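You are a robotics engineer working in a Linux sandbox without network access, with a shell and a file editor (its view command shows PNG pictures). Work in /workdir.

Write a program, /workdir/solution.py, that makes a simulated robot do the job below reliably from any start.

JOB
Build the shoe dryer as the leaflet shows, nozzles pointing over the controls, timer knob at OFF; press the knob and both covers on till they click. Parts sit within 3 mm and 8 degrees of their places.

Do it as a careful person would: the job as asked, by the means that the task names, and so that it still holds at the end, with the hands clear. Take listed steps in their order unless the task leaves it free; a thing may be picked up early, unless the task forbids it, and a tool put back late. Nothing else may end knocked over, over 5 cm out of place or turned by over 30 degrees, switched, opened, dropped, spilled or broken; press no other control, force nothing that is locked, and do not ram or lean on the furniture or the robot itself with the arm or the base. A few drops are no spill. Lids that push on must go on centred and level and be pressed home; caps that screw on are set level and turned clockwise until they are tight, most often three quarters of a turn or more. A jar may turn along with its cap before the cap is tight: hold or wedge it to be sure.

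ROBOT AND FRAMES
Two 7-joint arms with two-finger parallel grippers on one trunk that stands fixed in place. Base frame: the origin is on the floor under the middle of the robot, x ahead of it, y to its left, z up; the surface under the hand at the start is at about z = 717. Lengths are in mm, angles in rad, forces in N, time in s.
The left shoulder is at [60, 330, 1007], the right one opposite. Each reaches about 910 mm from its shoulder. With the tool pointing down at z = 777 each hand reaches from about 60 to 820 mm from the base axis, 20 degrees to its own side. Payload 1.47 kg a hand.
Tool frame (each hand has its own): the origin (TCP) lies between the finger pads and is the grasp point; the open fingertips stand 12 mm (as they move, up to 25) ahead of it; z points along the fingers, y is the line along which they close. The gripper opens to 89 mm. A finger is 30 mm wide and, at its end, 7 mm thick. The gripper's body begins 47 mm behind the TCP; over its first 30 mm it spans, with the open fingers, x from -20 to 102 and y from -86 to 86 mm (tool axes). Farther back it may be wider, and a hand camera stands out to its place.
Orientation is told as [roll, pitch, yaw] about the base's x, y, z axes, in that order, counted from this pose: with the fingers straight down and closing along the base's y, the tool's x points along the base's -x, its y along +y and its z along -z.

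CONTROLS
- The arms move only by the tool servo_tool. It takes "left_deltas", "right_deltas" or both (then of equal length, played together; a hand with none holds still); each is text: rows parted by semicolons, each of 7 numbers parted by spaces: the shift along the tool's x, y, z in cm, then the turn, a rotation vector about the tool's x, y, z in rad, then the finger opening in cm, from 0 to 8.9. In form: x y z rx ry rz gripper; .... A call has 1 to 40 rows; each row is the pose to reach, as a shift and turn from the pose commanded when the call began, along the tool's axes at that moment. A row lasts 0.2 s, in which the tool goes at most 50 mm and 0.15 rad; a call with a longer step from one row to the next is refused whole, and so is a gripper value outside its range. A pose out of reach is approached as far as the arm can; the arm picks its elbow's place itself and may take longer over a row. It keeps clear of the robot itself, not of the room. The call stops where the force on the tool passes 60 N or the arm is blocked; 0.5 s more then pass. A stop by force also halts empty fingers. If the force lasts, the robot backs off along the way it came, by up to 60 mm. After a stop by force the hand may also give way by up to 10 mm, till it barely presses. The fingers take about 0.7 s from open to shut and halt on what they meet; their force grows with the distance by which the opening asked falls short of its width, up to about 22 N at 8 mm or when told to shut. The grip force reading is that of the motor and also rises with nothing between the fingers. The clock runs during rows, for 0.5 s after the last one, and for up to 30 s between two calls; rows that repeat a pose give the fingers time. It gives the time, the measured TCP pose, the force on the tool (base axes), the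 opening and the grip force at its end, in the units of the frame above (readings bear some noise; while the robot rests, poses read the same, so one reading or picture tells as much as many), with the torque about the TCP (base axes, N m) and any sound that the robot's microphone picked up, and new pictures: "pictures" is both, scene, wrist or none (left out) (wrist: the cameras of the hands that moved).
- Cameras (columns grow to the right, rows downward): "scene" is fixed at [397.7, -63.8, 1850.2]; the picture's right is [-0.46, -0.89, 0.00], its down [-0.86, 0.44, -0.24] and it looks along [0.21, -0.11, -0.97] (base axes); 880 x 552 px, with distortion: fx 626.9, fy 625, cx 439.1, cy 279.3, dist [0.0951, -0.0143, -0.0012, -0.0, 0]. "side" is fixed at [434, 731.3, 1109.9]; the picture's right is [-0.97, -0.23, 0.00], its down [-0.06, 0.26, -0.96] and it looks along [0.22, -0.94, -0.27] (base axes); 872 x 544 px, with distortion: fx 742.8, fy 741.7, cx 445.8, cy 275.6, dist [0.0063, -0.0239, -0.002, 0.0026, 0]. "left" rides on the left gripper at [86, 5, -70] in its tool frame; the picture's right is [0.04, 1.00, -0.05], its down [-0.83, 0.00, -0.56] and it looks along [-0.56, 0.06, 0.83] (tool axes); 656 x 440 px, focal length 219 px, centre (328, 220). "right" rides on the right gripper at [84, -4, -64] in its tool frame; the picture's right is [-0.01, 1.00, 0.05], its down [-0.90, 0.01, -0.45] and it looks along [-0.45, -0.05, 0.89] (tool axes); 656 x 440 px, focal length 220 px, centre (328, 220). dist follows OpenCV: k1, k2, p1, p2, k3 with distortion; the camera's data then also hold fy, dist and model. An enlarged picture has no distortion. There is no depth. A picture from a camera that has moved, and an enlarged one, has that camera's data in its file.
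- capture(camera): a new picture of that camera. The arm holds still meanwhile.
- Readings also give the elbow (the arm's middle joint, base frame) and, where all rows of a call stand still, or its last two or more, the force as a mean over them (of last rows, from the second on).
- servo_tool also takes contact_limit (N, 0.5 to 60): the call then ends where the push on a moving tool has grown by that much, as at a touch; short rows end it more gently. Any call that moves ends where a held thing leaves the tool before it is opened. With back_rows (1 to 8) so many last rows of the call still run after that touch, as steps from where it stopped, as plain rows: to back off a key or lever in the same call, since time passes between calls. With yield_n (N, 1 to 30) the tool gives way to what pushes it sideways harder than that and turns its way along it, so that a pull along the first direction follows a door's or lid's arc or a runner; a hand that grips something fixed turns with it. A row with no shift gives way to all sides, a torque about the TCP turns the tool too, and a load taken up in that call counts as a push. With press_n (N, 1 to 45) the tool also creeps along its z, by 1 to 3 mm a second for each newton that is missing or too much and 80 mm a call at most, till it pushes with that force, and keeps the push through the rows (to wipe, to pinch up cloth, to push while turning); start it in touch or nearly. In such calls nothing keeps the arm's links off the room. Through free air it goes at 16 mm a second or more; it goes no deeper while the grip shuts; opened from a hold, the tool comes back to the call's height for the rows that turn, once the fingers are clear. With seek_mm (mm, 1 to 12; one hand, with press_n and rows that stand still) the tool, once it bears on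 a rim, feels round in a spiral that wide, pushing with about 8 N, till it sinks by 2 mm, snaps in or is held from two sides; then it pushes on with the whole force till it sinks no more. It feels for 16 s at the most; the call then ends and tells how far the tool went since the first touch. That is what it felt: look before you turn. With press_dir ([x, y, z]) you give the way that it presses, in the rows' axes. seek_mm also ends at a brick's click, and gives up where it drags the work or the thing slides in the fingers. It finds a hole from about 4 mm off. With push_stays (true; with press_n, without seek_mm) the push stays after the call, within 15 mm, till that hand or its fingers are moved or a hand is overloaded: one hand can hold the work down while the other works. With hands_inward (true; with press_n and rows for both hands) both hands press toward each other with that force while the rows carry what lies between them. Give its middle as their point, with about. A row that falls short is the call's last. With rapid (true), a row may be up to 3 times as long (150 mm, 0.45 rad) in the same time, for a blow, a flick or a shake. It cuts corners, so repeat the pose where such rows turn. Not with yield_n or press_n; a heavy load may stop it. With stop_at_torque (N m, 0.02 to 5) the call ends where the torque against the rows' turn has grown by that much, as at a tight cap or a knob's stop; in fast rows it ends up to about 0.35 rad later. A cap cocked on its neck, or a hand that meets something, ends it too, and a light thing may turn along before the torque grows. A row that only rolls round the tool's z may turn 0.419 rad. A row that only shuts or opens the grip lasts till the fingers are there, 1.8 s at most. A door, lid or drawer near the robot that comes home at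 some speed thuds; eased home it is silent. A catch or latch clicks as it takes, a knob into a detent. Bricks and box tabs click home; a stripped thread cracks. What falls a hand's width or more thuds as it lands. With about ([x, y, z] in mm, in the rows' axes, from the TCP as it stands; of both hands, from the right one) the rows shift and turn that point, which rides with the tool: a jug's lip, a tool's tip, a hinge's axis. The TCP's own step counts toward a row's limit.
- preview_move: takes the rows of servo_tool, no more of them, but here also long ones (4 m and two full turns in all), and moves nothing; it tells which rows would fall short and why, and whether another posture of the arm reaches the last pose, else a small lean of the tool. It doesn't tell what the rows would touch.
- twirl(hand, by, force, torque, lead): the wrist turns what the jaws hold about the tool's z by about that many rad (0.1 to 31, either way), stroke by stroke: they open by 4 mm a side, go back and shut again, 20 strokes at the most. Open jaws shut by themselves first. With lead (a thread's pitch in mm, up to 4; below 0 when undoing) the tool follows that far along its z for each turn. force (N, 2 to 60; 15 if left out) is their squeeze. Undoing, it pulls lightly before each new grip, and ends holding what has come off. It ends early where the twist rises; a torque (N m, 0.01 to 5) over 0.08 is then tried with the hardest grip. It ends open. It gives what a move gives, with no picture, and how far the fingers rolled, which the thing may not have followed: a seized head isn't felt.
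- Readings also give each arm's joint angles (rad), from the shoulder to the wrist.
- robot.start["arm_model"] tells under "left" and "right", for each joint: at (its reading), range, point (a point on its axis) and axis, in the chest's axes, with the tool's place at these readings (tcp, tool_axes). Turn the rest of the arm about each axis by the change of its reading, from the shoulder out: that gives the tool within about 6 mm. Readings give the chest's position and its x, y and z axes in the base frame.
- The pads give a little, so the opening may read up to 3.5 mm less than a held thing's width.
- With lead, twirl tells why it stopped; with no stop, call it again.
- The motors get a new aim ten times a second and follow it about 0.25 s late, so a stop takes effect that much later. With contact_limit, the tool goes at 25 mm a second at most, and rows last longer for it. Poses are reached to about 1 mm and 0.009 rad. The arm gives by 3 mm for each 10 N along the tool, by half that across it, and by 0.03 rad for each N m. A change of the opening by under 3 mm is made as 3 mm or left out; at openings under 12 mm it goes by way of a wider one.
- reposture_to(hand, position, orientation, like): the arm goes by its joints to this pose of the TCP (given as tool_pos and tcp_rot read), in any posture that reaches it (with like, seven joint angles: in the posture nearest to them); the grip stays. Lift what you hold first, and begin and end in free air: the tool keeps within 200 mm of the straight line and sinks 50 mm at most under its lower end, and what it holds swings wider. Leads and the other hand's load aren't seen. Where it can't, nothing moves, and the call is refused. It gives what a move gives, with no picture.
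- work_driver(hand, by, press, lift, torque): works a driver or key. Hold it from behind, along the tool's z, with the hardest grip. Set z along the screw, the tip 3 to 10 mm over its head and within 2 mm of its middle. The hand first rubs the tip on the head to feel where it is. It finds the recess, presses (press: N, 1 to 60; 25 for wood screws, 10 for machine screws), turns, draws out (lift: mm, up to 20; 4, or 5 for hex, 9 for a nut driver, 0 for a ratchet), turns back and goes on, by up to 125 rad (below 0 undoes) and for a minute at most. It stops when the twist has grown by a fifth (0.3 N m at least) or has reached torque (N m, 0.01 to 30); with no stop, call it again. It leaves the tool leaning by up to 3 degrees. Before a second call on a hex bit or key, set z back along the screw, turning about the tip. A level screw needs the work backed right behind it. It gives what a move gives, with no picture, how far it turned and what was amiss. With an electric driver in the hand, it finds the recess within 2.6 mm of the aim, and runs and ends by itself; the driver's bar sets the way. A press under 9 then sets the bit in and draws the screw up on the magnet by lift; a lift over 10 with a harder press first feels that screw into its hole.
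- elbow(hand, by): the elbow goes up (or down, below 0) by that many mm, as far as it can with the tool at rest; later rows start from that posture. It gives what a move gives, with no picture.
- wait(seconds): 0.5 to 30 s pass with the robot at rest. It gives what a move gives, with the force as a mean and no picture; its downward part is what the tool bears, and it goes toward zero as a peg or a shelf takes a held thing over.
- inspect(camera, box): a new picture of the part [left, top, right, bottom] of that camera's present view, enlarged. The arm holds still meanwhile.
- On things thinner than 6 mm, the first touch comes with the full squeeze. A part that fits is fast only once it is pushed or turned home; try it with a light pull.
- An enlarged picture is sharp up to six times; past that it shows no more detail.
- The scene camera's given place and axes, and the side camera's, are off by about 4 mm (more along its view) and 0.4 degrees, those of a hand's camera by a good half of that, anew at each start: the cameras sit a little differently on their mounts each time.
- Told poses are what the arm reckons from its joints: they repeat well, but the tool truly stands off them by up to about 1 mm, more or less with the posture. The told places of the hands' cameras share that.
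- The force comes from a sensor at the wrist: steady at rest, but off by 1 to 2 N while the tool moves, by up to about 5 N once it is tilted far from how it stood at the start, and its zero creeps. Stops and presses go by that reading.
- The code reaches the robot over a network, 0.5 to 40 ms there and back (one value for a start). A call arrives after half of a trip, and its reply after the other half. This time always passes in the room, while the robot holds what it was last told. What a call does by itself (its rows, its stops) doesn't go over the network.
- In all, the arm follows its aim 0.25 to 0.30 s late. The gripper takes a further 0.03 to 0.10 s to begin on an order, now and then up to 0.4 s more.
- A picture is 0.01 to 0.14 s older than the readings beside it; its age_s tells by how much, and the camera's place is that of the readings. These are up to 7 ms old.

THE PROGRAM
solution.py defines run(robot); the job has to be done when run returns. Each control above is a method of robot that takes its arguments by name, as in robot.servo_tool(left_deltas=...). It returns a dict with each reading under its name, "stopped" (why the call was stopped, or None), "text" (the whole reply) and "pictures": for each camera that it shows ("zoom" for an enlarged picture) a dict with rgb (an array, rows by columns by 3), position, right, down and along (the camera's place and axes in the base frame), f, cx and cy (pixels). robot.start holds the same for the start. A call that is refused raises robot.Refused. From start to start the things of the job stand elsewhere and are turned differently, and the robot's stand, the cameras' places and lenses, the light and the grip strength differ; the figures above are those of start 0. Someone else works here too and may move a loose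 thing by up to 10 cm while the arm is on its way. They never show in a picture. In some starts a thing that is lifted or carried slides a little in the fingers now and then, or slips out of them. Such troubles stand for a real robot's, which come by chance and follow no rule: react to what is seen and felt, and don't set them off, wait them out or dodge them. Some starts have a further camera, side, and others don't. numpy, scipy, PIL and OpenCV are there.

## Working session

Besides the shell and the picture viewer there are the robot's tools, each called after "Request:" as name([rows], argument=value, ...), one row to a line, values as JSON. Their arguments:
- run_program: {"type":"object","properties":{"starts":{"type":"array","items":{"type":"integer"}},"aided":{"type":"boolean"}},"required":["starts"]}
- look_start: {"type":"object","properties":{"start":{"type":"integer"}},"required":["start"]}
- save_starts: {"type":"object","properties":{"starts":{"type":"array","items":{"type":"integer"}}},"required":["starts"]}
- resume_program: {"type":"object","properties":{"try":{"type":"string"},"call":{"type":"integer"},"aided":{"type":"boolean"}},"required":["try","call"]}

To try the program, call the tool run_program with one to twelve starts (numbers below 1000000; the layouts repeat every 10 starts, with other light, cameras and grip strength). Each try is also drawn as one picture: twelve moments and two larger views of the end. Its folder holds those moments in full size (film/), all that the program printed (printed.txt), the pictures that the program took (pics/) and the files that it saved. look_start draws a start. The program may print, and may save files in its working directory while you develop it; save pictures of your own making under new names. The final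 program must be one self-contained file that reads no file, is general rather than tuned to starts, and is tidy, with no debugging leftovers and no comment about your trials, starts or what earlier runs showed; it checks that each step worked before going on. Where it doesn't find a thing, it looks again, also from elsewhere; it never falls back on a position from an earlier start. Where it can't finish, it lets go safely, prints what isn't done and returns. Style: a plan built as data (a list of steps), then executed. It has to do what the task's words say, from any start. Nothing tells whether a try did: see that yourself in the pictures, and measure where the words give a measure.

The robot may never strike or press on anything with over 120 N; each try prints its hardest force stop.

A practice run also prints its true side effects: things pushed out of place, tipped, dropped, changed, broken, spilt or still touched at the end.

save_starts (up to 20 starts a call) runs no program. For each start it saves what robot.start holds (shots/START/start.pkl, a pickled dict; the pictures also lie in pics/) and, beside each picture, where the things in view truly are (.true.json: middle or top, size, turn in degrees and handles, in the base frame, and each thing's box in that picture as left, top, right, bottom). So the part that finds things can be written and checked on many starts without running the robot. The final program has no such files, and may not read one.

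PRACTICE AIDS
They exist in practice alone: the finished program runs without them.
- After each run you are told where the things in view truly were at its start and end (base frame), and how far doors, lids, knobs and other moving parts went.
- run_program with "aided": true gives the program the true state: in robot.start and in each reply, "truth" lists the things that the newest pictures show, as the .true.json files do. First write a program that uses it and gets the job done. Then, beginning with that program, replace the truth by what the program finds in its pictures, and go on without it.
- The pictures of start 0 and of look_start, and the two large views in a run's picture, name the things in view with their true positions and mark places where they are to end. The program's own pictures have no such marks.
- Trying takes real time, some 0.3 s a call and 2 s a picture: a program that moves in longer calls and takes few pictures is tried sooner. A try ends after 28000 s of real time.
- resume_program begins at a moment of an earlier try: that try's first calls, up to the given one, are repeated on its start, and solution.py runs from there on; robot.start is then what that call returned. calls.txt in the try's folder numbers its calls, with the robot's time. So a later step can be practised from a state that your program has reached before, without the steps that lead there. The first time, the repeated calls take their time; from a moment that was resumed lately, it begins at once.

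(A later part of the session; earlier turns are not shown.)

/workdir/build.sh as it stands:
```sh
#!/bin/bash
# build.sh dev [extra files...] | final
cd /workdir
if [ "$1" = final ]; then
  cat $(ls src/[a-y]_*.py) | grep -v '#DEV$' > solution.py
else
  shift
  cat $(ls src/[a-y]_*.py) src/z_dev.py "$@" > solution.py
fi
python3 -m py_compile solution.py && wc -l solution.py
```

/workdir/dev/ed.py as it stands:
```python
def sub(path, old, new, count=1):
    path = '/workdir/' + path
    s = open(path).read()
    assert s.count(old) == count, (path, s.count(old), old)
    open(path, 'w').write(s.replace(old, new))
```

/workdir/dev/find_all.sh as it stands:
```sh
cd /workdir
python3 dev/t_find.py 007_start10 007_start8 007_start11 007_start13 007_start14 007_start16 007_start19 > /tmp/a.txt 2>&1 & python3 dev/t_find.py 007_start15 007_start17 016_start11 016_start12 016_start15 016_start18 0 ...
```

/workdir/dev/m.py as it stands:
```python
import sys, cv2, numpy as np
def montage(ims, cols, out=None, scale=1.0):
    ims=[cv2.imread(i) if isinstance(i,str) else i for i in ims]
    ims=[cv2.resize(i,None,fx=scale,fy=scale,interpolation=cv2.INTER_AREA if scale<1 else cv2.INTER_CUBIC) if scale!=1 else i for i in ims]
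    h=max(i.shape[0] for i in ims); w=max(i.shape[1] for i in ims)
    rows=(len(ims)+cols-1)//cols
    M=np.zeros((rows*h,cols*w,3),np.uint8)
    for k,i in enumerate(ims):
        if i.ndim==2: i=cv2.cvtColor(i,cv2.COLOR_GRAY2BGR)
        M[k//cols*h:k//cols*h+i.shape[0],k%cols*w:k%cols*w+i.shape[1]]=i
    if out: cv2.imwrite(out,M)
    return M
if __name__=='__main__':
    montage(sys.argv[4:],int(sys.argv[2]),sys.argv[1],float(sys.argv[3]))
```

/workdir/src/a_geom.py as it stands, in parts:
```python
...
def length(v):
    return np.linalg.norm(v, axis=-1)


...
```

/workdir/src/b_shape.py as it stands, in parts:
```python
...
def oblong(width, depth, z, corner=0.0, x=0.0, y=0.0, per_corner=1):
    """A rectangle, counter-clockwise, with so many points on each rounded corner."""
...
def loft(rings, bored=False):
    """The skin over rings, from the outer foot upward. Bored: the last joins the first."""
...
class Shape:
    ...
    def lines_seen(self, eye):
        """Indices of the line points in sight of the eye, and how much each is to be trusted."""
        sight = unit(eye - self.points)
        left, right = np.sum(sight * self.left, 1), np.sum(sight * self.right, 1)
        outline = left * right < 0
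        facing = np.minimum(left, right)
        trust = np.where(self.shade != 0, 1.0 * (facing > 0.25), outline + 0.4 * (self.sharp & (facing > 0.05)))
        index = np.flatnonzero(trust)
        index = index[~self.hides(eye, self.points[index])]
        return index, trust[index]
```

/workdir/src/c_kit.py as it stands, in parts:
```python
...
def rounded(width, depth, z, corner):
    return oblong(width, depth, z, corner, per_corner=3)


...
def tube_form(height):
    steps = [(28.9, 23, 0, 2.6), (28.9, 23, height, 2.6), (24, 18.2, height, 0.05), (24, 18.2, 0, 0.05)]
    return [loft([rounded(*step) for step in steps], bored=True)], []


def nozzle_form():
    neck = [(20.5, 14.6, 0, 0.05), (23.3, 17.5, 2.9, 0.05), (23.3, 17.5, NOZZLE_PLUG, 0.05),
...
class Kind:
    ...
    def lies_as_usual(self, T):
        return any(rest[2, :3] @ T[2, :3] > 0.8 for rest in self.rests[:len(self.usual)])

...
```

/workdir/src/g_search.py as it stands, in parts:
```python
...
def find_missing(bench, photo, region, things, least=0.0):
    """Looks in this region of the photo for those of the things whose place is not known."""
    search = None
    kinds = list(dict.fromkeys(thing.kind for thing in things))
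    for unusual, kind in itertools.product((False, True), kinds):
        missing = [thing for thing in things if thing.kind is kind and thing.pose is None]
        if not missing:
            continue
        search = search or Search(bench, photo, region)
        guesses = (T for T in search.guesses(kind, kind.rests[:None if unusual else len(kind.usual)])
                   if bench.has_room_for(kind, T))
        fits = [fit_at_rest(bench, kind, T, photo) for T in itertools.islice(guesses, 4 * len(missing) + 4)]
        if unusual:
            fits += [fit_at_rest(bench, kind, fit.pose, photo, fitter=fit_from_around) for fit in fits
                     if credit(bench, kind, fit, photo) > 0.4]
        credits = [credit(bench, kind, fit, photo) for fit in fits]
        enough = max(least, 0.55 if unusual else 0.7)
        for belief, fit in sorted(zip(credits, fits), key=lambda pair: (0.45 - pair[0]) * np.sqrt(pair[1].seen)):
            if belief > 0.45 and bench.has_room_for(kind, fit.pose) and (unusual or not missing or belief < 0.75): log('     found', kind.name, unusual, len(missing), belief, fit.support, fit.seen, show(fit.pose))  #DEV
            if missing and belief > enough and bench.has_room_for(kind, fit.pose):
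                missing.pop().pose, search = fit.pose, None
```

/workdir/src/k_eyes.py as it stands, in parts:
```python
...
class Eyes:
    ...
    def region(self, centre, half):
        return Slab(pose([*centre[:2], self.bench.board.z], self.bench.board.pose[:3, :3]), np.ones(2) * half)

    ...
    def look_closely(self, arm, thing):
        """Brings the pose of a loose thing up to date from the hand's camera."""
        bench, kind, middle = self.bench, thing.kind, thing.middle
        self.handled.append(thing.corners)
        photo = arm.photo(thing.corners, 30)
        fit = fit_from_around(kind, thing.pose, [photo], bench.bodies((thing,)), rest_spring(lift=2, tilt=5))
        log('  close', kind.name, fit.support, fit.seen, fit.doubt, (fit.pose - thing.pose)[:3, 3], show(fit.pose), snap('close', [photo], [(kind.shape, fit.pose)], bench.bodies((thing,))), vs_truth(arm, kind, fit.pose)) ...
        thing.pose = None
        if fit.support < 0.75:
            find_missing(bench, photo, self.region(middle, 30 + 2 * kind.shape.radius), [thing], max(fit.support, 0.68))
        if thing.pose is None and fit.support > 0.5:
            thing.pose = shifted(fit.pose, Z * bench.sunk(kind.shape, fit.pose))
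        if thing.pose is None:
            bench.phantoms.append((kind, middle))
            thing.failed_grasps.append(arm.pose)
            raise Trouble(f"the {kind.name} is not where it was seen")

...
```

View /workdir/v/t.png

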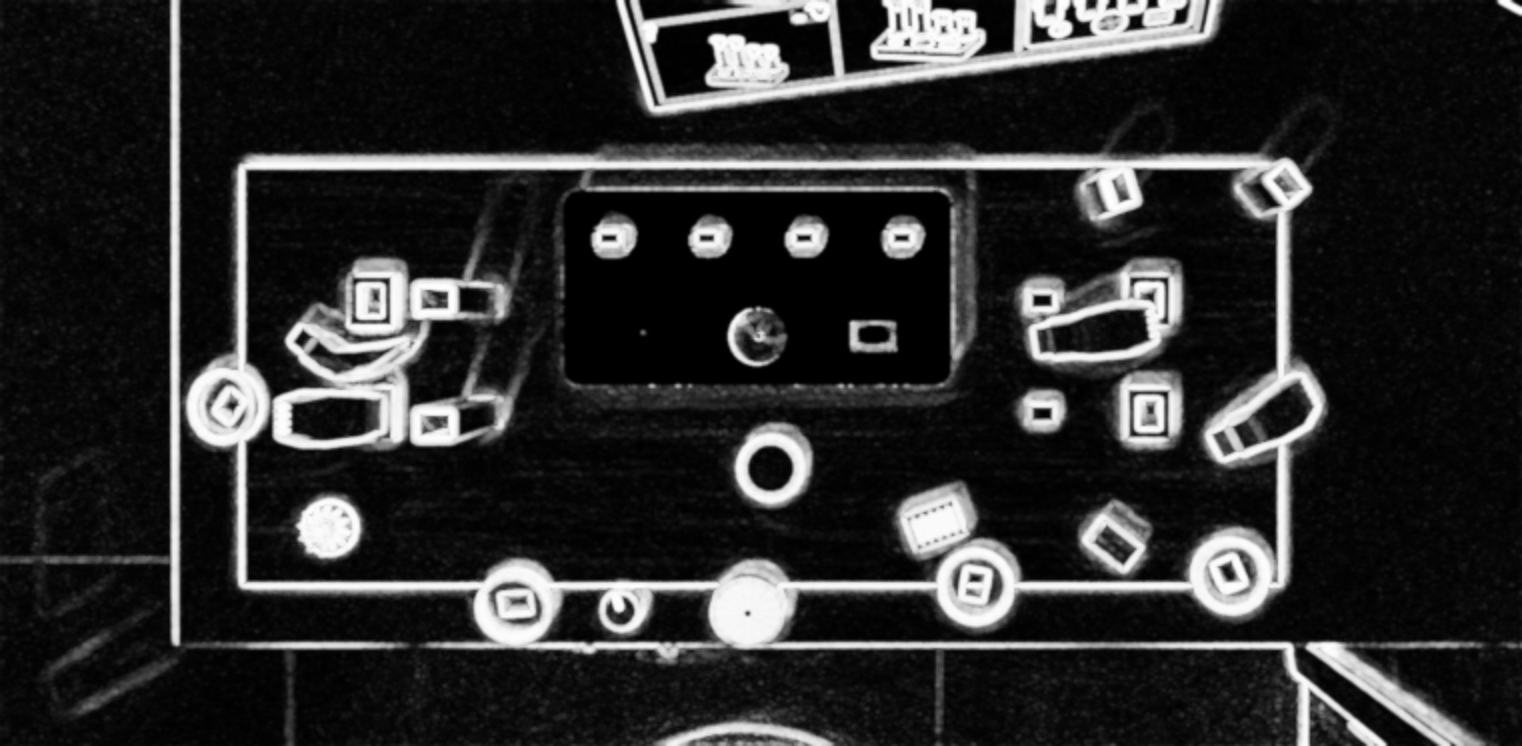

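```bash
cd /workdir && python3 - <<'EOF'
exec(open('/workdir/dev/ed.py').read())
sub('src/b_shape.py','''        return index, trust[index]
''','''        return index, trust[index] * length(np.cross(sight[index], self.tangents[index]))
''')
sub('src/c_kit.py','''    return [loft([rounded(*step) for step in steps], bored=True)], []


def nozzle''','''    bores = [(oblong(24, 18.2, height), -1), (oblong(24, 18.2, 0)[::-1], -1)]
    return [loft([rounded(*step) for step in steps], bored=True)], bores


def nozzle''')
EOF
bash dev/find_all.sh
```

```text
007_start10 24s [] [peg, 2, 0.58, 0.64), peg, 2, 0.62, 0.67)] [4, 3]
007_start8 23s [] [fan whe, 1, 0.72, 0.72), nozzle, 1, 0.52, 0.53), nozzle, 1, 0.68, 0.68), peg, 3, 0.65, 0.65), peg, 4, 0.65, 0.65), peg, 4, 0.7, 0.7)] [4, 2]
007_start11 25s [] [cedar b, 0, 0.54, 0.54), cedar b, 0, 0.57, 0.57), fan whe, 1, 0.74, 0.74), nozzle, 1, 0.51, 0.52), nozzle, 1, 0.54, 0.54), nozzle, 1, 0.66, 0.82), nozzle, 2, 0.73, 0.74), peg, 2, 0.75, 0.75)] [4, 4]
007_start13 23s [] [long tu, 0, 0.55, 0.55), peg, 2, 0.51, 0.51)] [4, 2]
007_start14 29s [] [peg, 2, 0.51, 0.51), peg, 2, 0.52, 0.52), short t, 0, 0.51, 0.65), short t, 0, 0.6, 0.68), short t, 1, 0.65, 0.7), short t, 2, 0.69, 0.74)] [3, 2]
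007_start16 19s [] [peg, 1, 0.51, 0.51), peg, 2, 0.71, 0.72)] [4, 3]
007_start19 26s [] [air fil, 1, 0.66, 0.66), air fil, 1, 0.67, 0.67), fan whe, 1, 0.73, 0.73), holder, 1, 0.68, 0.74), nozzle, 1, 0.69, 0.73), nozzle, 1, 0.93, 0.93), peg, 3, 0.68, 0.7)] [4, 2]
007_start15 28s [] [cedar b, 0, 0.53, 0.55), nozzle, 1, 0.8, 0.85), peg, 3, 0.71, 0.71), peg, 4, 0.75, 0.75)] [4, 2]
007_start17 25s [] [holder, 1, 0.51, 0.52), holder, 1, 0.69, 0.69), holder, 2, 0.75, 0.78), peg, 3, 0.73, 0.73)] [4, 2]
016_start11 24s [] [cedar b, 0, 0.58, 0.58), fan whe, 1, 0.72, 0.72), nozzle, 0, 0.5, 0.5), nozzle, 1, 0.54, 0.54), nozzle, 1, 0.61, 0.79), nozzle, 3, 0.74, 0.74)] [4, 4]
016_start12 21s [] [peg, 3, 0.52, 0.61), peg, 3, 0.66, 0.66)] [4, 2]
016_start15 25s [] [cedar b, 0, 0.55, 0.55), nozzle, 1, 0.82, 0.85), peg, 3, 0.71, 0.71), peg, 4, 0.74, 0.74), short t, 0, 0.51, 0.51)] [4, 2]
016_start18 24s [] [air fil, 1, 0.75, 0.75), holder, 1, 0.8, 0.8), nozzle, 1, 0.73, 0.74), nozzle, 2, 0.63, 0.67), nozzle, 2, 0.67, 0.68), nozzle, 2, 0.85, 0.86)] [4, 2]
016_start19 25s [] [air fil, 1, 0.72, 0.72), fan whe, 1, 0.75, 0.75), holder, 1, 0.69, 0.75), long tu, 0, 0.51, 0.51), nozzle, 1, 0.68, 0.73), nozzle, 1, 0.93, 0.93), peg, 2, 0.68, 0.95), peg, 3, 0.7, 0.71)] [4, 3]
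```

```bash
cd /workdir && python3 - <<'EOF'
exec(open('/workdir/dev/ed.py').read())
sub('src/g_search.py','''enough = max(least, 0.55 if unusual else 0.7)''','''enough = max(least, 0.7 if not unusual else 0.55 if kind.grips else 0.63)''')
sub('src/k_eyes.py','''        if fit.support < 0.75:
            find_missing(bench, photo, self.region(middle, 30 + 2 * kind.shape.radius), [thing], max(fit.support, 0.68))
''','''        if fit.support < 0.75 or not kind.lies_as_usual(fit.pose):
            least = max(fit.support - 0.05 * (not kind.lies_as_usual(fit.pose)), 0.65)
            find_missing(bench, photo, self.region(middle, 30 + 2 * kind.shape.radius), [thing], least)
''')
EOF
./build.sh dev && cp -r src bak/src_06 && cat dev/cfg.json; ls dev/STOP 2>/dev/null; free -m; df -h /workdir | tail -1; cat dev/lg.sh dev/seg.sh
```

```text
2564 solution.py
{}
               total        used        free      shared  buff/cache   available
Mem:            3983         345        3356          13         517        3638
Swap:              0           0           0
/dev/vda        252G  3.9G   78G   5% /
#!/bin/bash
# lg.sh run_dir : a short account
grep -E "TROUBLE|FITTED|sought|leant|blocked" /workdir/runs/$1/log.txt | cut -c1-${2:-150} | sed -e 's/FITTED /+/' -e 's/ False$//' -e 's/^ *//' | tr '\n' ';'; echo; tail -n 3 /workdir/runs/$1/printed.txt | grep -v "Trying anew"
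#!/bin/bash
# seg.sh run from_s to_s [grep pattern] : compact log between two times
awk -v a=$2 -v b=$3 '$1>=a && $1<=b' /workdir/runs/$1/log.txt | grep -E "${4:-.}" | grep -vE "^ *[0-9]+ (elbow|reposture)" | sed -E -e "s/, 'press_dir': \[[^]]*\]//" -e "s/'contact_limit'/cl/" -e "s/stopped in row ([0-9]+) \((right|left) hand\): /STOP\1 /" -e "s/; the commanded pose[^[]*//" -e "s/the force on the tool changed by as much as was asked/touch/" -e "s/ t=[0-9]+//" -e "s/, 'stops so far: [0-9]+'//" -e "s/\['stops so far: [0-9]+'\]//" -e 's/ +/ /g' | cut -c1-${5:-200}
```

Request:
run_program(starts=[22,24,25,26,27,28,29], aided=true)

```text
start 22: the program ran to its end; ended at 1256 s after 1093 calls; force stops 0; side effects: none; picture: runs/017_start22/film.png
truly, at the start (base frame, mm): fan wheel middle [641.0, 69.0, 733.0], turned 104.0 degrees; air filter middle [680.0, -157.0, 728.0], turned -125.0 degrees; cedar block middle [571.0, -135.0, 728.0], turned -124.0 degrees; drip cup middle [660.0, -435.0, 727.0], turned 169.0 degrees; long air tube middle [724.0, 155.0, 785.0], turned 117.0 degrees; toe nozzle middle [754.0, 339.0, 726.0], turned 154.0 degrees; drip cup middle [559.0, 217.0, 727.0], turned -87.0 degrees; long air tube middle [665.0, 157.0, 785.0], turned 100.0 degrees; toe nozzle middle [619.0, 340.0, 725.0], turned -111.0 degrees; drip cup middle [591.0, -231.0, 724.0], turned -3.0 degrees; short air tube middle [902.0, -268.0, 758.0], turned -72.0 degrees; toe nozzle middle [903.0, -404.0, 725.0], turned 59.0 degrees; drip cup middle [638.0, -57.0, 727.0], turned -97.0 degrees; short air tube middle [787.0, -287.0, 758.0], turned 103.0 degrees; toe nozzle middle [720.0, -240.0, 729.0], turned 140.0 degrees; intake cover middle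 [548.0, 122.0, 729.0], turned -126.0 degrees
truly, at the end (base frame, mm): fan wheel middle [757.0, -39.0, 748.0], turned -20.0 degrees; air filter middle [758.0, -38.0, 769.0], turned 171.0 degrees; cedar block middle [772.0, -120.0, 766.0], turned 100.0 degrees; drip cup middle [832.0, -61.0, 771.0], turned -80.0 degrees; long air tube middle [808.0, 74.0, 832.0], turned 100.0 degrees; toe nozzle middle [814.0, -64.0, 863.0], turned -80.0 degrees; drip cup middle [808.0, 74.0, 771.0], turned 100.0 degrees; long air tube middle [820.0, 7.0, 832.0], turned 100.0 degrees; toe nozzle middle [825.0, -131.0, 863.0], turned -81.0 degrees; drip cup middle [820.0, 7.0, 771.0], turned 100.0 degrees; short air tube middle [843.0, -128.0, 805.0], turned -80.0 degrees; toe nozzle middle [791.0, 71.0, 918.0], turned -80.0 degrees; drip cup middle [843.0, -128.0, 771.0], turned -81.0 degrees; short air tube middle [832.0, -61.0, 805.0], turned 100.0 degrees; toe nozzle middle [802.0, 4.0, 918.0], turned -80.0 degrees; intake cover middle [757.0, -39.0, 773.0], turned -89.0 degrees
The shoe dryer is built.

start 24: the program ran to its end; ended at 1247 s after 724 calls; force stops 0; side effects: none; picture: runs/017_start24/film.png
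truly, at the start (base frame, mm): fan wheel middle [562.0, 174.0, 734.0], turned 4.0 degrees; air filter middle [553.0, -111.0, 725.0], turned 82.0 degrees; cedar block middle [835.0, -234.0, 732.0], turned 176.0 degrees; drip cup middle [584.0, 272.0, 727.0], turned -130.0 degrees; long air tube middle [748.0, 229.0, 790.0], turned 97.0 degrees; toe nozzle middle [748.0, 315.0, 734.0], turned -82.0 degrees; drip cup middle [538.0, 360.0, 727.0], turned -117.0 degrees; long air tube middle [660.0, 218.0, 790.0], turned -85.0 degrees; toe nozzle middle [646.0, 348.0, 738.0], turned -54.0 degrees; drip cup middle [636.0, -211.0, 727.0], turned 131.0 degrees; short air tube middle [741.0, -467.0, 727.0], turned -14.0 degrees; toe nozzle middle [868.0, -294.0, 729.0], turned 143.0 degrees; drip cup middle [649.0, -294.0, 727.0], turned 29.0 degrees; short air tube middle [710.0, -472.0, 727.0], turned 89.0 degrees; toe nozzle middle [738.0, -293.0, 734.0], turned 8.0 degrees; intake cover middle [656.0, -80.0, 730.0], turned -165.0 degrees
truly, at the end (base frame, mm): fan wheel middle [752.0, 3.0, 750.0], turned -90.0 degrees; air filter middle [751.0, 3.0, 773.0], turned -34.0 degrees; cedar block middle [762.0, -85.0, 770.0], turned -84.0 degrees; drip cup middle [813.0, 119.0, 775.0], turned -84.0 degrees; long air tube middle [813.0, 119.0, 840.0], turned 96.0 degrees; toe nozzle middle [748.0, 315.0, 734.0], turned -82.0 degrees; drip cup middle [821.0, 46.0, 775.0], turned -84.0 degrees; long air tube middle [821.0, 47.0, 840.0], turned -84.0 degrees; toe nozzle middle [646.0, 348.0, 738.0], turned -54.0 degrees; drip cup middle [837.0, -98.0, 775.0], turned -84.0 degrees; short air tube middle [741.0, -467.0, 727.0], turned -14.0 degrees; toe nozzle middle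 [868.0, -294.0, 729.0], turned 143.0 degrees; drip cup middle [829.0, -26.0, 775.0], turned -84.0 degrees; short air tube middle [710.0, -472.0, 727.0], turned 89.0 degrees; toe nozzle middle [738.0, -293.0, 734.0], turned 8.0 degrees; intake cover middle [752.0, 3.0, 777.0], turned -127.0 degrees
Trying anew: the part slipped out of the fingers.
Trying anew: no short tube could be found and taken.
Trying anew: no short tube could be found and taken.
Trying anew: no short tube could be found and taken.
Trying anew: no short tube could be found and taken.
Trying anew: no short tube could be found and taken.
Trying anew: no short tube could be found and taken.
Trying anew: no short tube could be found and taken.
Trying anew: no short tube could be found and taken.
Trying anew: no short tube could be found and taken.
Trying anew: no short tube could be found and taken.
Not fitted: short tube, short tube, nozzle, nozzle, nozzle, nozzle.

start 25: the program ran to its end; ended at 1342 s after 1185 calls; force stops 0; side effects: none; picture: runs/017_start25/film.png
truly, at the start (base frame, mm): fan wheel middle [443.0, 501.0, 733.0], turned 98.0 degrees; air filter middle [509.0, 235.0, 731.0], turned 38.0 degrees; cedar block middle [752.0, -251.0, 726.0], turned 31.0 degrees; drip cup middle [634.0, 134.0, 730.0], turned 58.0 degrees; long air tube middle [699.0, 380.0, 790.0], turned -76.0 degrees; toe nozzle middle [727.0, 444.0, 740.0], turned -76.0 degrees; drip cup middle [545.0, 83.0, 730.0], turned -148.0 degrees; long air tube middle [615.0, 366.0, 790.0], turned 100.0 degrees; toe nozzle middle [547.0, 501.0, 732.0], turned -24.0 degrees; drip cup middle [548.0, 12.0, 730.0], turned -155.0 degrees; short air tube middle [605.0, -249.0, 762.0],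 turned 4.0 degrees; toe nozzle middle [887.0, -126.0, 728.0], turned 110.0 degrees; drip cup middle [675.0, -274.0, 722.0], turned 94.0 degrees; short air tube middle [711.0, -169.0, 762.0], turned -61.0 degrees; toe nozzle middle [784.0, -32.0, 733.0], turned 31.0 degrees; intake cover middle [489.0, 402.0, 733.0], turned -159.0 degrees
truly, at the end (base frame, mm): fan wheel middle [710.0, 166.0, 752.0], turned -47.0 degrees; air filter middle [710.0, 166.0, 774.0], turned 76.0 degrees; cedar block middle [725.0, 82.0, 771.0], turned 100.0 degrees; drip cup middle [798.0, 75.0, 776.0], turned -80.0 degrees; long air tube middle [774.0, 213.0, 838.0], turned -80.0 degrees; toe nozzle middle [743.0, 279.0, 927.0], turned -80.0 degrees; drip cup middle [773.0, 213.0, 776.0], turned -80.0 degrees; long air tube middle [762.0, 282.0, 839.0], turned 100.0 degrees; toe nozzle middle [767.0, 141.0, 870.0], turned -80.0 degrees; drip cup middle [786.0, 144.0, 776.0], turned -80.0 degrees; short air tube middle [786.0, 144.0, 810.0], turned 100.0 degrees; toe nozzle middle [780.0, 72.0, 870.0], turned -80.0 degrees; drip cup middle [761.0, 282.0, 776.0], turned -81.0 degrees; short air tube middle [798.0, 75.0, 810.0], turned -80.0 degrees; toe nozzle middle [755.0, 209.0, 926.0], turned -80.0 degrees; intake cover middle [710.0, 166.0, 778.0], turned -18.0 degrees
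The shoe dryer is built.

start 26: the program ran to its end; ended at 1297 s after 1075 calls; force stops 0; side effects: none; picture: runs/017_start26/film.png
truly, at the start (base frame, mm): fan wheel middle [515.0, 123.0, 735.0], turned 151.0 degrees; air filter middle [539.0, -145.0, 730.0], turned 77.0 degrees; cedar block middle [562.0, 41.0, 737.0], turned -122.0 degrees; drip cup middle [632.0, 41.0, 732.0], turned 94.0 degrees; long air tube middle [732.0, 179.0, 791.0], turned 83.0 degrees; toe nozzle middle [725.0, 330.0, 741.0], turned 23.0 degrees; drip cup middle [795.0, 327.0, 732.0], turned 51.0 degrees; long air tube middle [662.0, 200.0, 791.0], turned 94.0 degrees; toe nozzle middle [656.0, 298.0, 762.0], turned -176.0 degrees; drip cup middle [578.0, -311.0, 732.0], turned -9.0 degrees; short air tube middle [753.0, -368.0, 764.0], turned 17.0 degrees; toe nozzle middle [815.0, -229.0, 734.0], turned -173.0 degrees; drip cup middle [681.0, -432.0, 724.0], turned -94.0 degrees; short air tube middle [597.0, -434.0, 755.0], turned 103.0 degrees; toe nozzle middle [697.0, -242.0, 734.0], turned 104.0 degrees; intake cover middle [511.0, 241.0, 731.0], turned 98.0 degrees
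truly, at the end (base frame, mm): fan wheel middle [732.0, -5.0, 754.0], turned 62.0 degrees; air filter middle [732.0, -5.0, 775.0], turned -177.0 degrees; cedar block middle [738.0, -88.0, 772.0], turned -86.0 degrees; drip cup middle [799.0, 34.0, 777.0], turned 94.0 degrees; long air tube middle [795.0, 102.0, 838.0], turned 93.0 degrees; toe nozzle middle [785.0, -35.0, 869.0], turned -88.0 degrees; drip cup middle [795.0, 102.0, 777.0], turned 93.0 degrees; long air tube middle [800.0, 34.0, 838.0], turned 94.0 degrees; toe nozzle middle [777.0, 101.0, 925.0], turned -86.0 degrees; drip cup middle [804.0, -35.0, 777.0], turned -86.0 degrees; short air tube middle [804.0, -35.0, 811.0], turned 92.0 degrees; toe nozzle middle [781.0, 33.0, 925.0], turned -86.0 degrees; drip cup middle [808.0, -103.0, 777.0], turned -87.0 degrees; short air tube middle [808.0, -103.0, 811.0], turned -86.0 degrees; toe nozzle middle [790.0, -104.0, 869.0], turned -86.0 degrees; intake cover middle [732.0, -5.0, 779.0], turned -6.0 degrees
Trying anew: the part slipped out of the fingers.
The shoe dryer is built.

start 27: the program ran to its end; ended at 1104 s after 1039 calls; force stops 0; side effects: none; picture: runs/017_start27/film.png
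truly, at the start (base frame, mm): fan wheel middle [556.0, -180.0, 749.0], turned 9.0 degrees; air filter middle [650.0, -198.0, 743.0], turned 136.0 degrees; cedar block middle [586.0, -551.0, 747.0], turned -57.0 degrees; drip cup middle [616.0, -55.0, 739.0], turned -25.0 degrees; long air tube middle [808.0, -197.0, 805.0], turned 58.0 degrees; toe nozzle middle [884.0, -51.0, 744.0], turned 14.0 degrees; drip cup middle [538.0, -293.0, 742.0], turned -49.0 degrees; long air tube middle [733.0, -149.0, 805.0], turned 58.0 degrees; toe nozzle middle [789.0, -60.0, 774.0], turned 148.0 degrees; drip cup middle [297.0, -625.0, 742.0], turned 141.0 degrees; short air tube middle [522.0, -509.0, 775.0], turned -74.0 degrees; toe nozzle middle [499.0, -720.0, 744.0], turned 47.0 degrees; drip cup middle [428.0, -393.0, 742.0], turned 59.0 degrees; short air tube middle [584.0, -380.0, 775.0], turned 56.0 degrees; toe nozzle middle [437.0, -615.0, 774.0], turned -32.0 degrees; intake cover middle [691.0, -10.0, 744.0], turned 21.0 degrees
truly, at the end (base frame, mm): fan wheel middle [665.0, -371.0, 765.0], turned 118.0 degrees; air filter middle [666.0, -371.0, 787.0], turned -107.0 degrees; drip cup middle [748.0, -380.0, 789.0], turned -121.0 degrees; long air tube middle [787.0, -318.0, 856.0], turned 58.0 degrees; toe nozzle middle [885.0, -51.0, 744.0], turned 14.0 degrees; drip cup middle [709.0, -442.0, 789.0], turned 58.0 degrees; long air tube middle [748.0, -380.0, 855.0], turned 58.0 degrees; toe nozzle middle [653.0, -493.0, 888.0], turned -122.0 degrees; drip cup middle [787.0, -317.0, 789.0], turned -122.0 degrees; short air tube middle [709.0, -442.0, 826.0], turned 58.0 degrees; toe nozzle middle [731.0, -369.0, 948.0], turned -122.0 degrees; drip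 cup middle [670.0, -504.0, 789.0], turned 58.0 degrees; short air tube middle [670.0, -504.0, 826.0], turned 58.0 degrees; toe nozzle middle [692.0, -432.0, 888.0], turned -122.0 degrees; intake cover middle [665.0, -371.0, 792.0], turned 60.0 degrees; cedar cover middle [617.0, -446.0, 792.0], turned 58.0 degrees
Trying anew: no drip cup could be found and taken.
Trying anew: no nozzle could be found and taken.
Trying anew: no nozzle could be found and taken.
Trying anew: no nozzle could be found and taken.
Trying anew: no nozzle could be found and taken.
Trying anew: no nozzle could be found and taken.
Trying anew: no nozzle could be found and taken.
Trying anew: no nozzle could be found and taken.
Trying anew: no nozzle could be found and taken.
Trying anew: no nozzle could be found and taken.
Trying anew: no nozzle could be found and taken.
Not fitted: nozzle.

start 28: the program ran to its end; ended at 1377 s after 1092 calls; force stops 0; side effects: none; picture: runs/017_start28/film.png
truly, at the start (base frame, mm): fan wheel middle [580.0, 292.0, 732.0], turned -106.0 degrees; air filter middle [645.0, -35.0, 727.0], turned 175.0 degrees; cedar block middle [604.0, -292.0, 731.0], turned -124.0 degrees; drip cup middle [666.0, 374.0, 724.0], turned 147.0 degrees; long air tube middle [756.0, 188.0, 785.0], turned 93.0 degrees; toe nozzle middle [720.0, 265.0, 736.0], turned 59.0 degrees; drip cup middle [530.0, 150.0, 723.0], turned 98.0 degrees; long air tube middle [673.0, 183.0, 785.0], turned 93.0 degrees; toe nozzle middle [667.0, 281.0, 756.0], turned -177.0 degrees; drip cup middle [566.0, -193.0, 726.0], turned -7.0 degrees; short air tube middle [871.0, -388.0, 757.0], turned 43.0 degrees; toe nozzle middle [759.0, -271.0, 734.0], turned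 11.0 degrees; drip cup middle [585.0, -382.0, 726.0], turned 26.0 degrees; short air tube middle [861.0, -271.0, 757.0], turned -159.0 degrees; toe nozzle middle [698.0, -394.0, 725.0], turned 26.0 degrees; intake cover middle [538.0, -25.0, 725.0], turned -164.0 degrees
truly, at the end (base frame, mm): fan wheel middle [743.0, -22.0, 747.0], turned 127.0 degrees; air filter middle [743.0, -22.0, 769.0], turned -102.0 degrees; cedar block middle [749.0, -105.0, 766.0], turned -86.0 degrees; drip cup middle [810.0, 16.0, 770.0], turned 94.0 degrees; long air tube middle [806.0, 86.0, 832.0], turned 94.0 degrees; toe nozzle middle [792.0, 16.0, 919.0], turned -86.0 degrees; drip cup middle [806.0, 85.0, 770.0], turned -85.0 degrees; long air tube middle [811.0, 17.0, 832.0], turned 93.0 degrees; toe nozzle middle [797.0, -53.0, 863.0], turned -87.0 degrees; drip cup middle [815.0, -52.0, 771.0], turned -86.0 degrees; short air tube middle [815.0, -52.0, 804.0], turned 93.0 degrees; toe nozzle middle [788.0, 84.0, 919.0], turned -86.0 degrees; drip cup middle [819.0, -121.0, 771.0], turned 93.0 degrees; short air tube middle [819.0, -120.0, 804.0], turned -86.0 degrees; toe nozzle middle [801.0, -121.0, 863.0], turned -87.0 degrees; intake cover middle [743.0, -22.0, 773.0], turned -8.0 degrees
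Trying anew: the part slipped out of the fingers.
Trying anew: the part slipped out of the fingers.
Trying anew: the part slipped out of the fingers.
The shoe dryer is built.

start 29: the program ran to its end; ended at 1076 s after 894 calls; force stops 0; side effects: none; picture: runs/017_start29/film.png
truly, at the start (base frame, mm): fan wheel middle [594.0, 257.0, 732.0], turned -135.0 degrees; air filter middle [516.0, 156.0, 724.0], turned 139.0 degrees; cedar block middle [851.0, -63.0, 730.0], turned -159.0 degrees; drip cup middle [502.0, 330.0, 726.0], turned -106.0 degrees; long air tube middle [702.0, 373.0, 786.0], turned 101.0 degrees; toe nozzle middle [692.0, 440.0, 732.0], turned -165.0 degrees; drip cup middle [482.0, 503.0, 726.0], turned -138.0 degrees; long air tube middle [619.0, 356.0, 786.0], turned 101.0 degrees; toe nozzle middle [600.0, 454.0, 756.0], turned -169.0 degrees; drip cup middle [537.0, 4.0, 722.0], turned -132.0 degrees; short air tube middle [652.0, -41.0, 757.0], turned -17.0 degrees; toe nozzle middle [827.0, -187.0, 728.0], turned 101.0 degrees; drip cup middle [619.0, -297.0, 717.0], turned 27.0 degrees; short air tube middle [686.0, -226.0, 757.0], turned -166.0 degrees; toe nozzle middle [713.0, -111.0, 732.0], turned -71.0 degrees; intake cover middle [631.0, 76.0, 728.0], turned 32.0 degrees
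truly, at the end (base frame, mm): fan wheel middle [718.0, 160.0, 747.0], turned 125.0 degrees; air filter middle [718.0, 160.0, 769.0], turned -105.0 degrees; cedar block middle [735.0, 77.0, 766.0], turned -79.0 degrees; drip cup middle [781.0, 208.0, 771.0], turned 100.0 degrees; long air tube middle [781.0, 208.0, 833.0], turned 101.0 degrees; toe nozzle middle [790.0, 67.0, 865.0], turned -79.0 degrees; drip cup middle [795.0, 139.0, 771.0], turned 102.0 degrees; long air tube middle [767.0, 276.0, 834.0], turned 101.0 degrees; toe nozzle middle [776.0, 136.0, 865.0], turned -79.0 degrees; drip cup middle [808.0, 71.0, 771.0], turned 101.0 degrees; short air tube middle [794.0, 139.0, 805.0], turned 101.0 degrees; toe nozzle middle [762.0, 204.0, 921.0], turned -79.0 degrees; drip cup middle [767.0, 276.0, 771.0], turned 101.0 degrees; short air tube middle [808.0, 71.0, 805.0], turned -79.0 degrees; toe nozzle middle [749.0, 272.0, 921.0], turned -79.0 degrees; intake cover middle [718.0, 160.0, 773.0], turned -118.0 degrees
Trying anew: no nozzle could be found and taken.
The shoe dryer is built.
```

View /workdir/runs/017_start25/film.png

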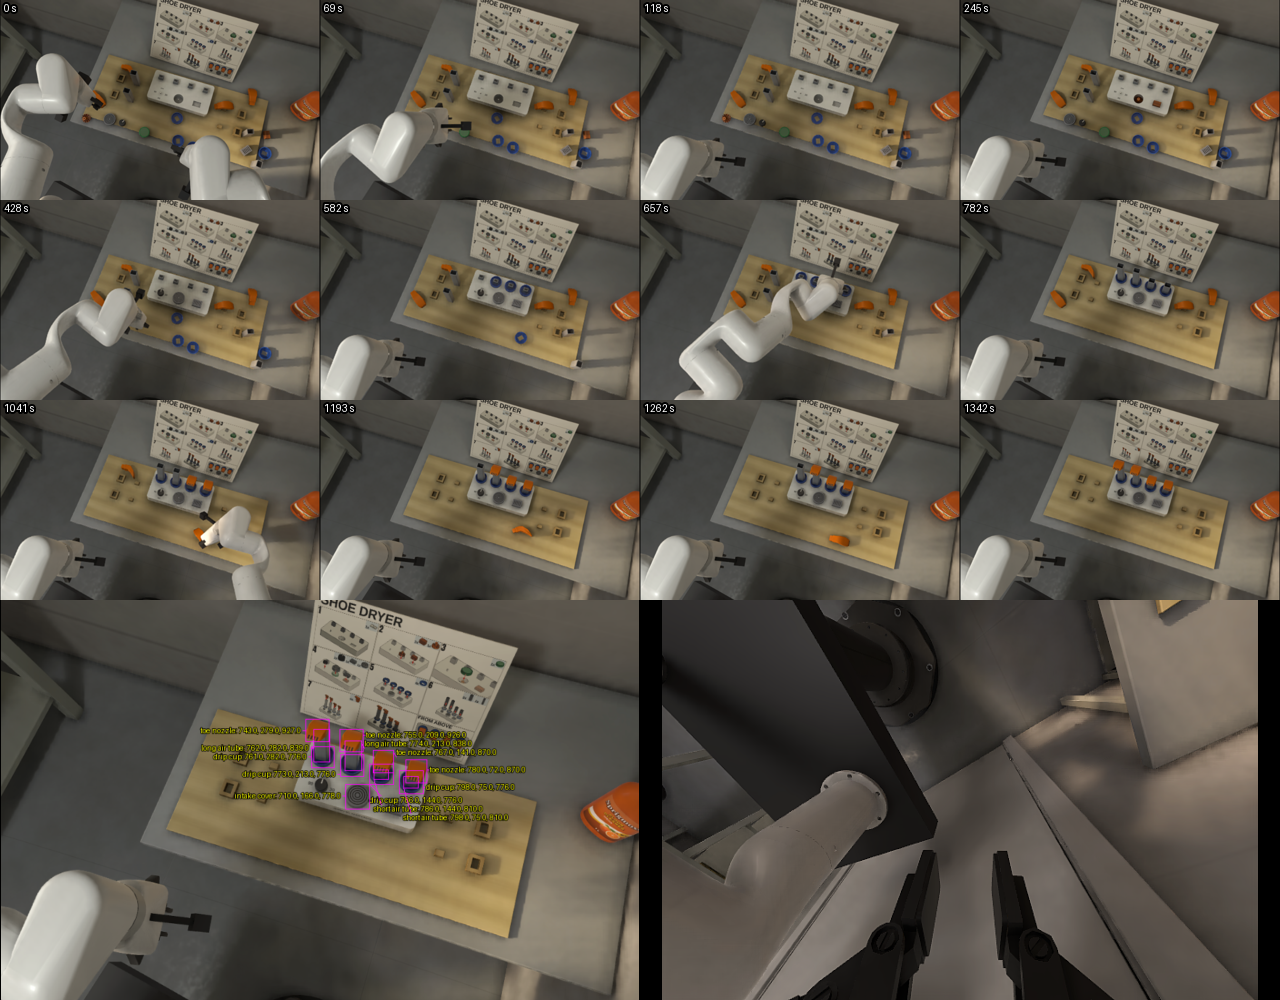

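```bash
cd /workdir && grep -E "short tube|====" runs/017_start24/log.txt | cut -c1-170 | awk '/====/{last=$0; next} {if(last) print last; last=""; print}' | head -50; echo; grep -nE "TROUBLE" runs/017_start27/log.txt | head -3
```

```text
 146      found short tube False 2 0.56 0.56 281.28 [ 700.2 -173.   723.2] yaw 14.5 tilt 0.2
 146      found short tube False 2 0.50 0.50 293.17 [ 694.4 -161.3  723.8] yaw 103.9 tilt 2.2
 165      found short tube True 2 0.80 0.85 314.49 [ 707.5 -511.5  729.9] yaw 172.1 tilt 90.0
 165      found short tube True 1 0.75 0.80 312.14 [ 743.2 -506.1  729.9] yaw 6.7 tilt 90.0
 165      found short tube True 0 0.60 0.67 271.80 [ 979.1 -199.5  732.4] yaw -12.1 tilt 91.1
 165      found short tube True 0 0.60 0.67 271.80 [ 979.1 -199.6  732.4] yaw -12.1 tilt 91.1
 165      found short tube True 0 0.47 0.61 245.70 [ 977.4 -148.5  730.7] yaw 157.5 tilt 87.4
 165      found short tube True 0 0.47 0.60 245.70 [ 977.4 -148.3  730.7] yaw 157.6 tilt 87.4
 935 ==== turn 14 call 602 done 12 missing ['holder', 'peg']
1505   close short tube 0.67 240.78 0.65 [ 1.42  0.24 -0.47] [ 744.6 -505.8  729.5] yaw -8.8 tilt 90.1 115 TRUE off [-1.2 -0.   2.4] yaw -14.0 tilt 90
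1509   close short tube 0.74 235.93 0.37 [ 1.03 -0.16 -1.05] [ 708.5 -511.6  728.9] yaw -102.0 tilt 91.1 116 TRUE off [-0.8 -0.5  1.1] yaw 89.0 tilt 90
1510 TROUBLE no short tube could be found and taken
1516   review short tube False 0.83 305.85 [-1.36 -0.26 -0.01]
1516   review short tube False 0.83 313.87 [-1.13  0.02 -0.04]
1516 ==== turn 15 call 615 done 12 missing ['holder', 'peg']
2002   close short tube 0.66 241.19 0.63 [ 0.28  0.63 -0.44] [ 744.9 -505.2  729.6] yaw 7.6 tilt 90.0 118 TRUE off [-1.   0.6  2.6] yaw -14.0 tilt 90
2006   close short tube 0.77 236.50 0.36 [ 0.55 -0.04 -1.93] [ 709.1 -511.7  729.5] yaw -86.5 tilt 90.7 119 TRUE off [-0.3 -0.6  2.1] yaw 89.0 tilt 90
2008      found short tube True 1 0.71 0.76 236.22 [ 709.2 -511.5  729.8] yaw -153.4 tilt 90.0
2008      found short tube True 1 0.70 0.75 234.60 [ 709.2 -511.5  729.9] yaw -172.5 tilt 90.0
2008 TROUBLE no short tube could be found and taken
2014   review short tube False 0.83 304.36 [-1.7  -0.92 -0.01]
2014   review short tube False 0.84 314.06 [-1.64  0.08 -0.02]
2015 ==== turn 16 call 628 done 12 missing ['holder', 'peg']
2503   close short tube 0.66 241.03 0.68 [-0.02 -0.34 -0.4 ] [ 744.9 -505.6  729.6] yaw 7.9 tilt 90.0 122 TRUE off [-1.   0.2  2.6] yaw -14.0 tilt 90
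2506   close short tube 0.77 236.58 0.36 [-0.23  0.4  -1.62] [ 708.9 -511.3  729.2] yaw -88.9 tilt 90.7 123 TRUE off [-0.5 -0.2  1.7] yaw 89.0 tilt 90
2508 TROUBLE no short tube could be found and taken
2513   review short tube False 0.83 304.34 [-1.62 -0.55 -0.  ]
2514   review short tube False 0.83 314.04 [-1.35 -0.35 -0.03]
2514 ==== turn 17 call 640 done 12 missing ['holder', 'peg']
2995   close short tube 0.66 241.13 0.66 [-0.02 -0.2  -0.27] [ 744.9 -505.8  729.7] yaw -11.6 tilt 90.1 125 TRUE off [-1.   0.   2.6] yaw -14.0 tilt 90
2999   close short tube 0.76 229.98 0.37 [ 0.35 -0.15 -1.61] [ 709.2 -511.4  729.3] yaw -99.0 tilt 90.7 126 TRUE off [-0.2 -0.3  1.8] yaw 89.0 tilt 90
3001 TROUBLE no short tube could be found and taken
3007   review short tube False 0.82 301.15 [-1.61 -0.34 -0.01]
3007   review short tube False 0.84 314.07 [-1.68 -0.18 -0.03]
3007 ==== turn 18 call 652 done 12 missing ['holder', 'peg']
3531   close short tube 0.66 241.20 0.63 [-0.13  0.   -0.84] [ 744.8 -505.8  729.3] yaw -26.4 tilt 90.2 128 TRUE off [-1.2  0.   2.2] yaw -14.0 tilt 90
3535   close short tube 0.71 229.57 0.37 [-0.25 -0.24 -1.56] [ 709.  -511.7  729.4] yaw -112.0 tilt 90.7 129 TRUE off [-0.3 -0.6  1.9] yaw 89.0 tilt 90
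3537 TROUBLE no short tube could be found and taken
3543   review short tube False 0.82 301.12 [-1.53 -0.4  -0.01]
3543   review short tube False 0.84 314.13 [-1.47  0.05 -0.02]
3543 ==== turn 19 call 664 done 12 missing ['holder', 'peg']
4100   close short tube 0.66 241.01 0.69 [-0.53 -0.06 -1.66] [ 744.2 -505.8  728.6] yaw 96.7 tilt 89.7 131 TRUE off [-1.6 -0.   1.8] yaw -14.0 tilt 90
4105   close short tube 0.74 221.77 0.36 [ 0.4   0.13 -1.37] [ 709.4 -511.5  729.6] yaw -100.3 tilt 91.1 132 TRUE off [ 0.  -0.4  1.8] yaw 89.0 tilt 90
4107 TROUBLE no short tube could be found and taken
4113   review short tube False 0.83 298.26 [-1.   -0.22 -0.  ]
4113   review short tube False 0.84 313.88 [-1.89 -0.06 -0.04]
4113 ==== turn 20 call 676 done 12 missing ['holder', 'peg']
4648   close short tube 0.67 241.05 0.67 [ 0.43 -0.02 -0.52] [ 744.7 -505.8  729.4] yaw 11.8 tilt 90.0 134 TRUE off [-1.2 -0.   2.4] yaw -14.0 tilt 90
4651   close short tube 0.74 229.59 0.37 [-0.05 -0.07 -1.64] [ 709.3 -511.6  729.8] yaw -92.7 tilt 90.8 135 TRUE off [-0.1 -0.5  2.3] yaw 89.0 tilt 90
4653 TROUBLE no short tube could be found and taken

512: 619 TROUBLE no drip cup could be found and taken
892:1050 TROUBLE no nozzle could be found and taken
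905:1069 TROUBLE no nozzle could be found and taken
```

```bash
cd /workdir && sed -n '880,900p' runs/017_start27/log.txt | cut -c1-170; sed -n '505,530p' runs/017_start27/log.txt | grep -v '#' | cut -c1-170; ls runs/017_start27/ov | tail -3; ls runs/017_start24/ck | tail -3;  python3 dev/m.py v/t.png 2 0.6 runs/017_start24/ov/001_survey.jpg runs/017_start24/ov/115_close.jpg runs/017_start27/ov/001_survey.jpg $(ls runs/017_start27/ov/*close.jpg | tail -1)
```

```text
1034   review nozzle True 0.92 223.79 [0.72 0.6  0.08]
1034   review long tube True 0.73 158.53 [-2.54  2.11  0.  ]
1035   review timer knob True 0.92 141.64 [0.4  0.11 0.  ]
1038   review air filter True 0.00 0.00 [0. 0. 0.]
1038   review fan wheel True 0.00 0.00 [0. 0. 0.]
1039 ==== turn 20 call 883 done 17 missing []
1045    #884 t=944 r 6  at [ 462.4 -252.   953.1] err [-0.3  0.6 -0.1] 0.007 o 0.00 F [-0.1 -0.4  0.8] elb 16  
1046    #885 t=947 r 6  at [ 640.2 -168.3  884.3] err [ 0.  -0.2  0.6] 0.005 o 0.00 F [-0.4 -1.2  0.9] elb 17  
1047 reposture right 0.20 0.10 17.46 8.97 0.17 0.10 t=948.2
1049    #887 t=950 r 6  at [816.2 -83.9 813.8] err [-1.4 -0.2 -0.5] 0.004 o 0.00 F [ 0.1 -1.4  0.3] elb 1  
1049    #888 t=951 r 1  at [831.6 -76.8 808.4] err [-0.8 -0.2 -0.1] 0.005 o 0.00 F [-0.1 -1.2  0.1] elb 1  
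1050   close nozzle 0.95 265.40 0.40 [ 1.15  0.1  -0.31] [873.1  -9.3 743.3] yaw 14.2 tilt 60.7 196 TRUE off [-1.3 -0.1  1.8] yaw 14.0 tilt 60
1050 TROUBLE no nozzle could be found and taken
1051    #890 t=953 r 6  at [ 669.4 -154.8  872.1] err [-0.3 -0.8 -0.1] 0.004 o 30.00 F [ 0.4 -0.9  0.7] elb 7  
1052    #891 t=955 r 6  at [ 491.8 -239.   941.8] err [-0.5 -0.5  0.2] 0.002 o 30.00 F [ 0.2 -0.8  0.8] elb 5  
1053    #892 t=957 r 6  at [ 314.9 -323.1 1010.7] err [ 0.  -0.1 -0.4] 0.003 o 30.00 F [ 0.2 -0.1  0.5] elb 16  
1053    #893 t=958 r 1  at [ 299.6 -329.7 1016.7] err [-0.5  0.3 -0.2] 0.005 o 30.00 F [-0.1 -0.1  0.6] elb 22  
1054   base 0.97 [ 0.33  0.1  -0.  ] 0.01
1056   review nozzle False 0.88 342.68 [-1.08  0.22 -0.11]
1060 ==== turn 21 call 901 done 17 missing []
1065    #902 t=962 r 6  at [ 463.3 -253.   952.9] err [ 0.3 -0.4 -0.3] 0.007 o 0.00 F [-0.2 -0.6  0.8] elb 3  
 614 reposture right -0.18 -0.18 2.94 3.28 1.31 0.00 t=559.8
 615 reposture right -0.18 -0.18 0.13 0.32 0.42 0.00 t=561.5
 616 reposture right -0.18 -0.18 0.32 0.32 0.00 0.00 t=562.7
 618 reposture right -0.23 -0.03 27.67 4.02 0.37 0.20 t=565.4
 619 TROUBLE no drip cup could be found and taken
 623   base 0.92 [ 0.29  0.09 -0.  ] 0.01
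 625   review drip cup False 0.59 447.86 [ 0.94 -0.81  0.  ]
 628 ==== turn 10 call 504 done 9 missing ['peg', 'peg']
 628 MOVE drip cup right cost 4.03 lean 19>19 w 55.47 open [71. 64.] tips [ 2.7 10.1  7.1] from [ 296.4 -625.1  737.1] yaw 140.5 tilt 0.1 to seat [ 786.5 -317.2  784.1] y
 629 reposture right -0.25 -0.03 53.44 6.73 1.48 0.24 t=577.0
 631 reposture right -0.18 -0.18 3.86 3.11 0.68 0.00 t=580.4
 632   close drip cup 0.92 411.26 0.37 [ 1.09  0.41 -0.59] [ 297.5 -624.7  736.5] yaw 141.1 tilt 0.1 98 TRUE off [0.5 0.3 0.9] yaw 141.0 tilt 0
 632 MOVE drip cup right cost 4.03 lean 19>19 w 55.47 open [71. 64.] tips [ 2.7 10.1  7.1] from [ 296.4 -625.1  737.1] yaw 140.5 tilt 0.1 to seat [ 786.5 -317.2  784.1] y
243_review.jpg
244_review.jpg
245_review.jpg
0712.pkl
0724.pkl
survey.pkl
```

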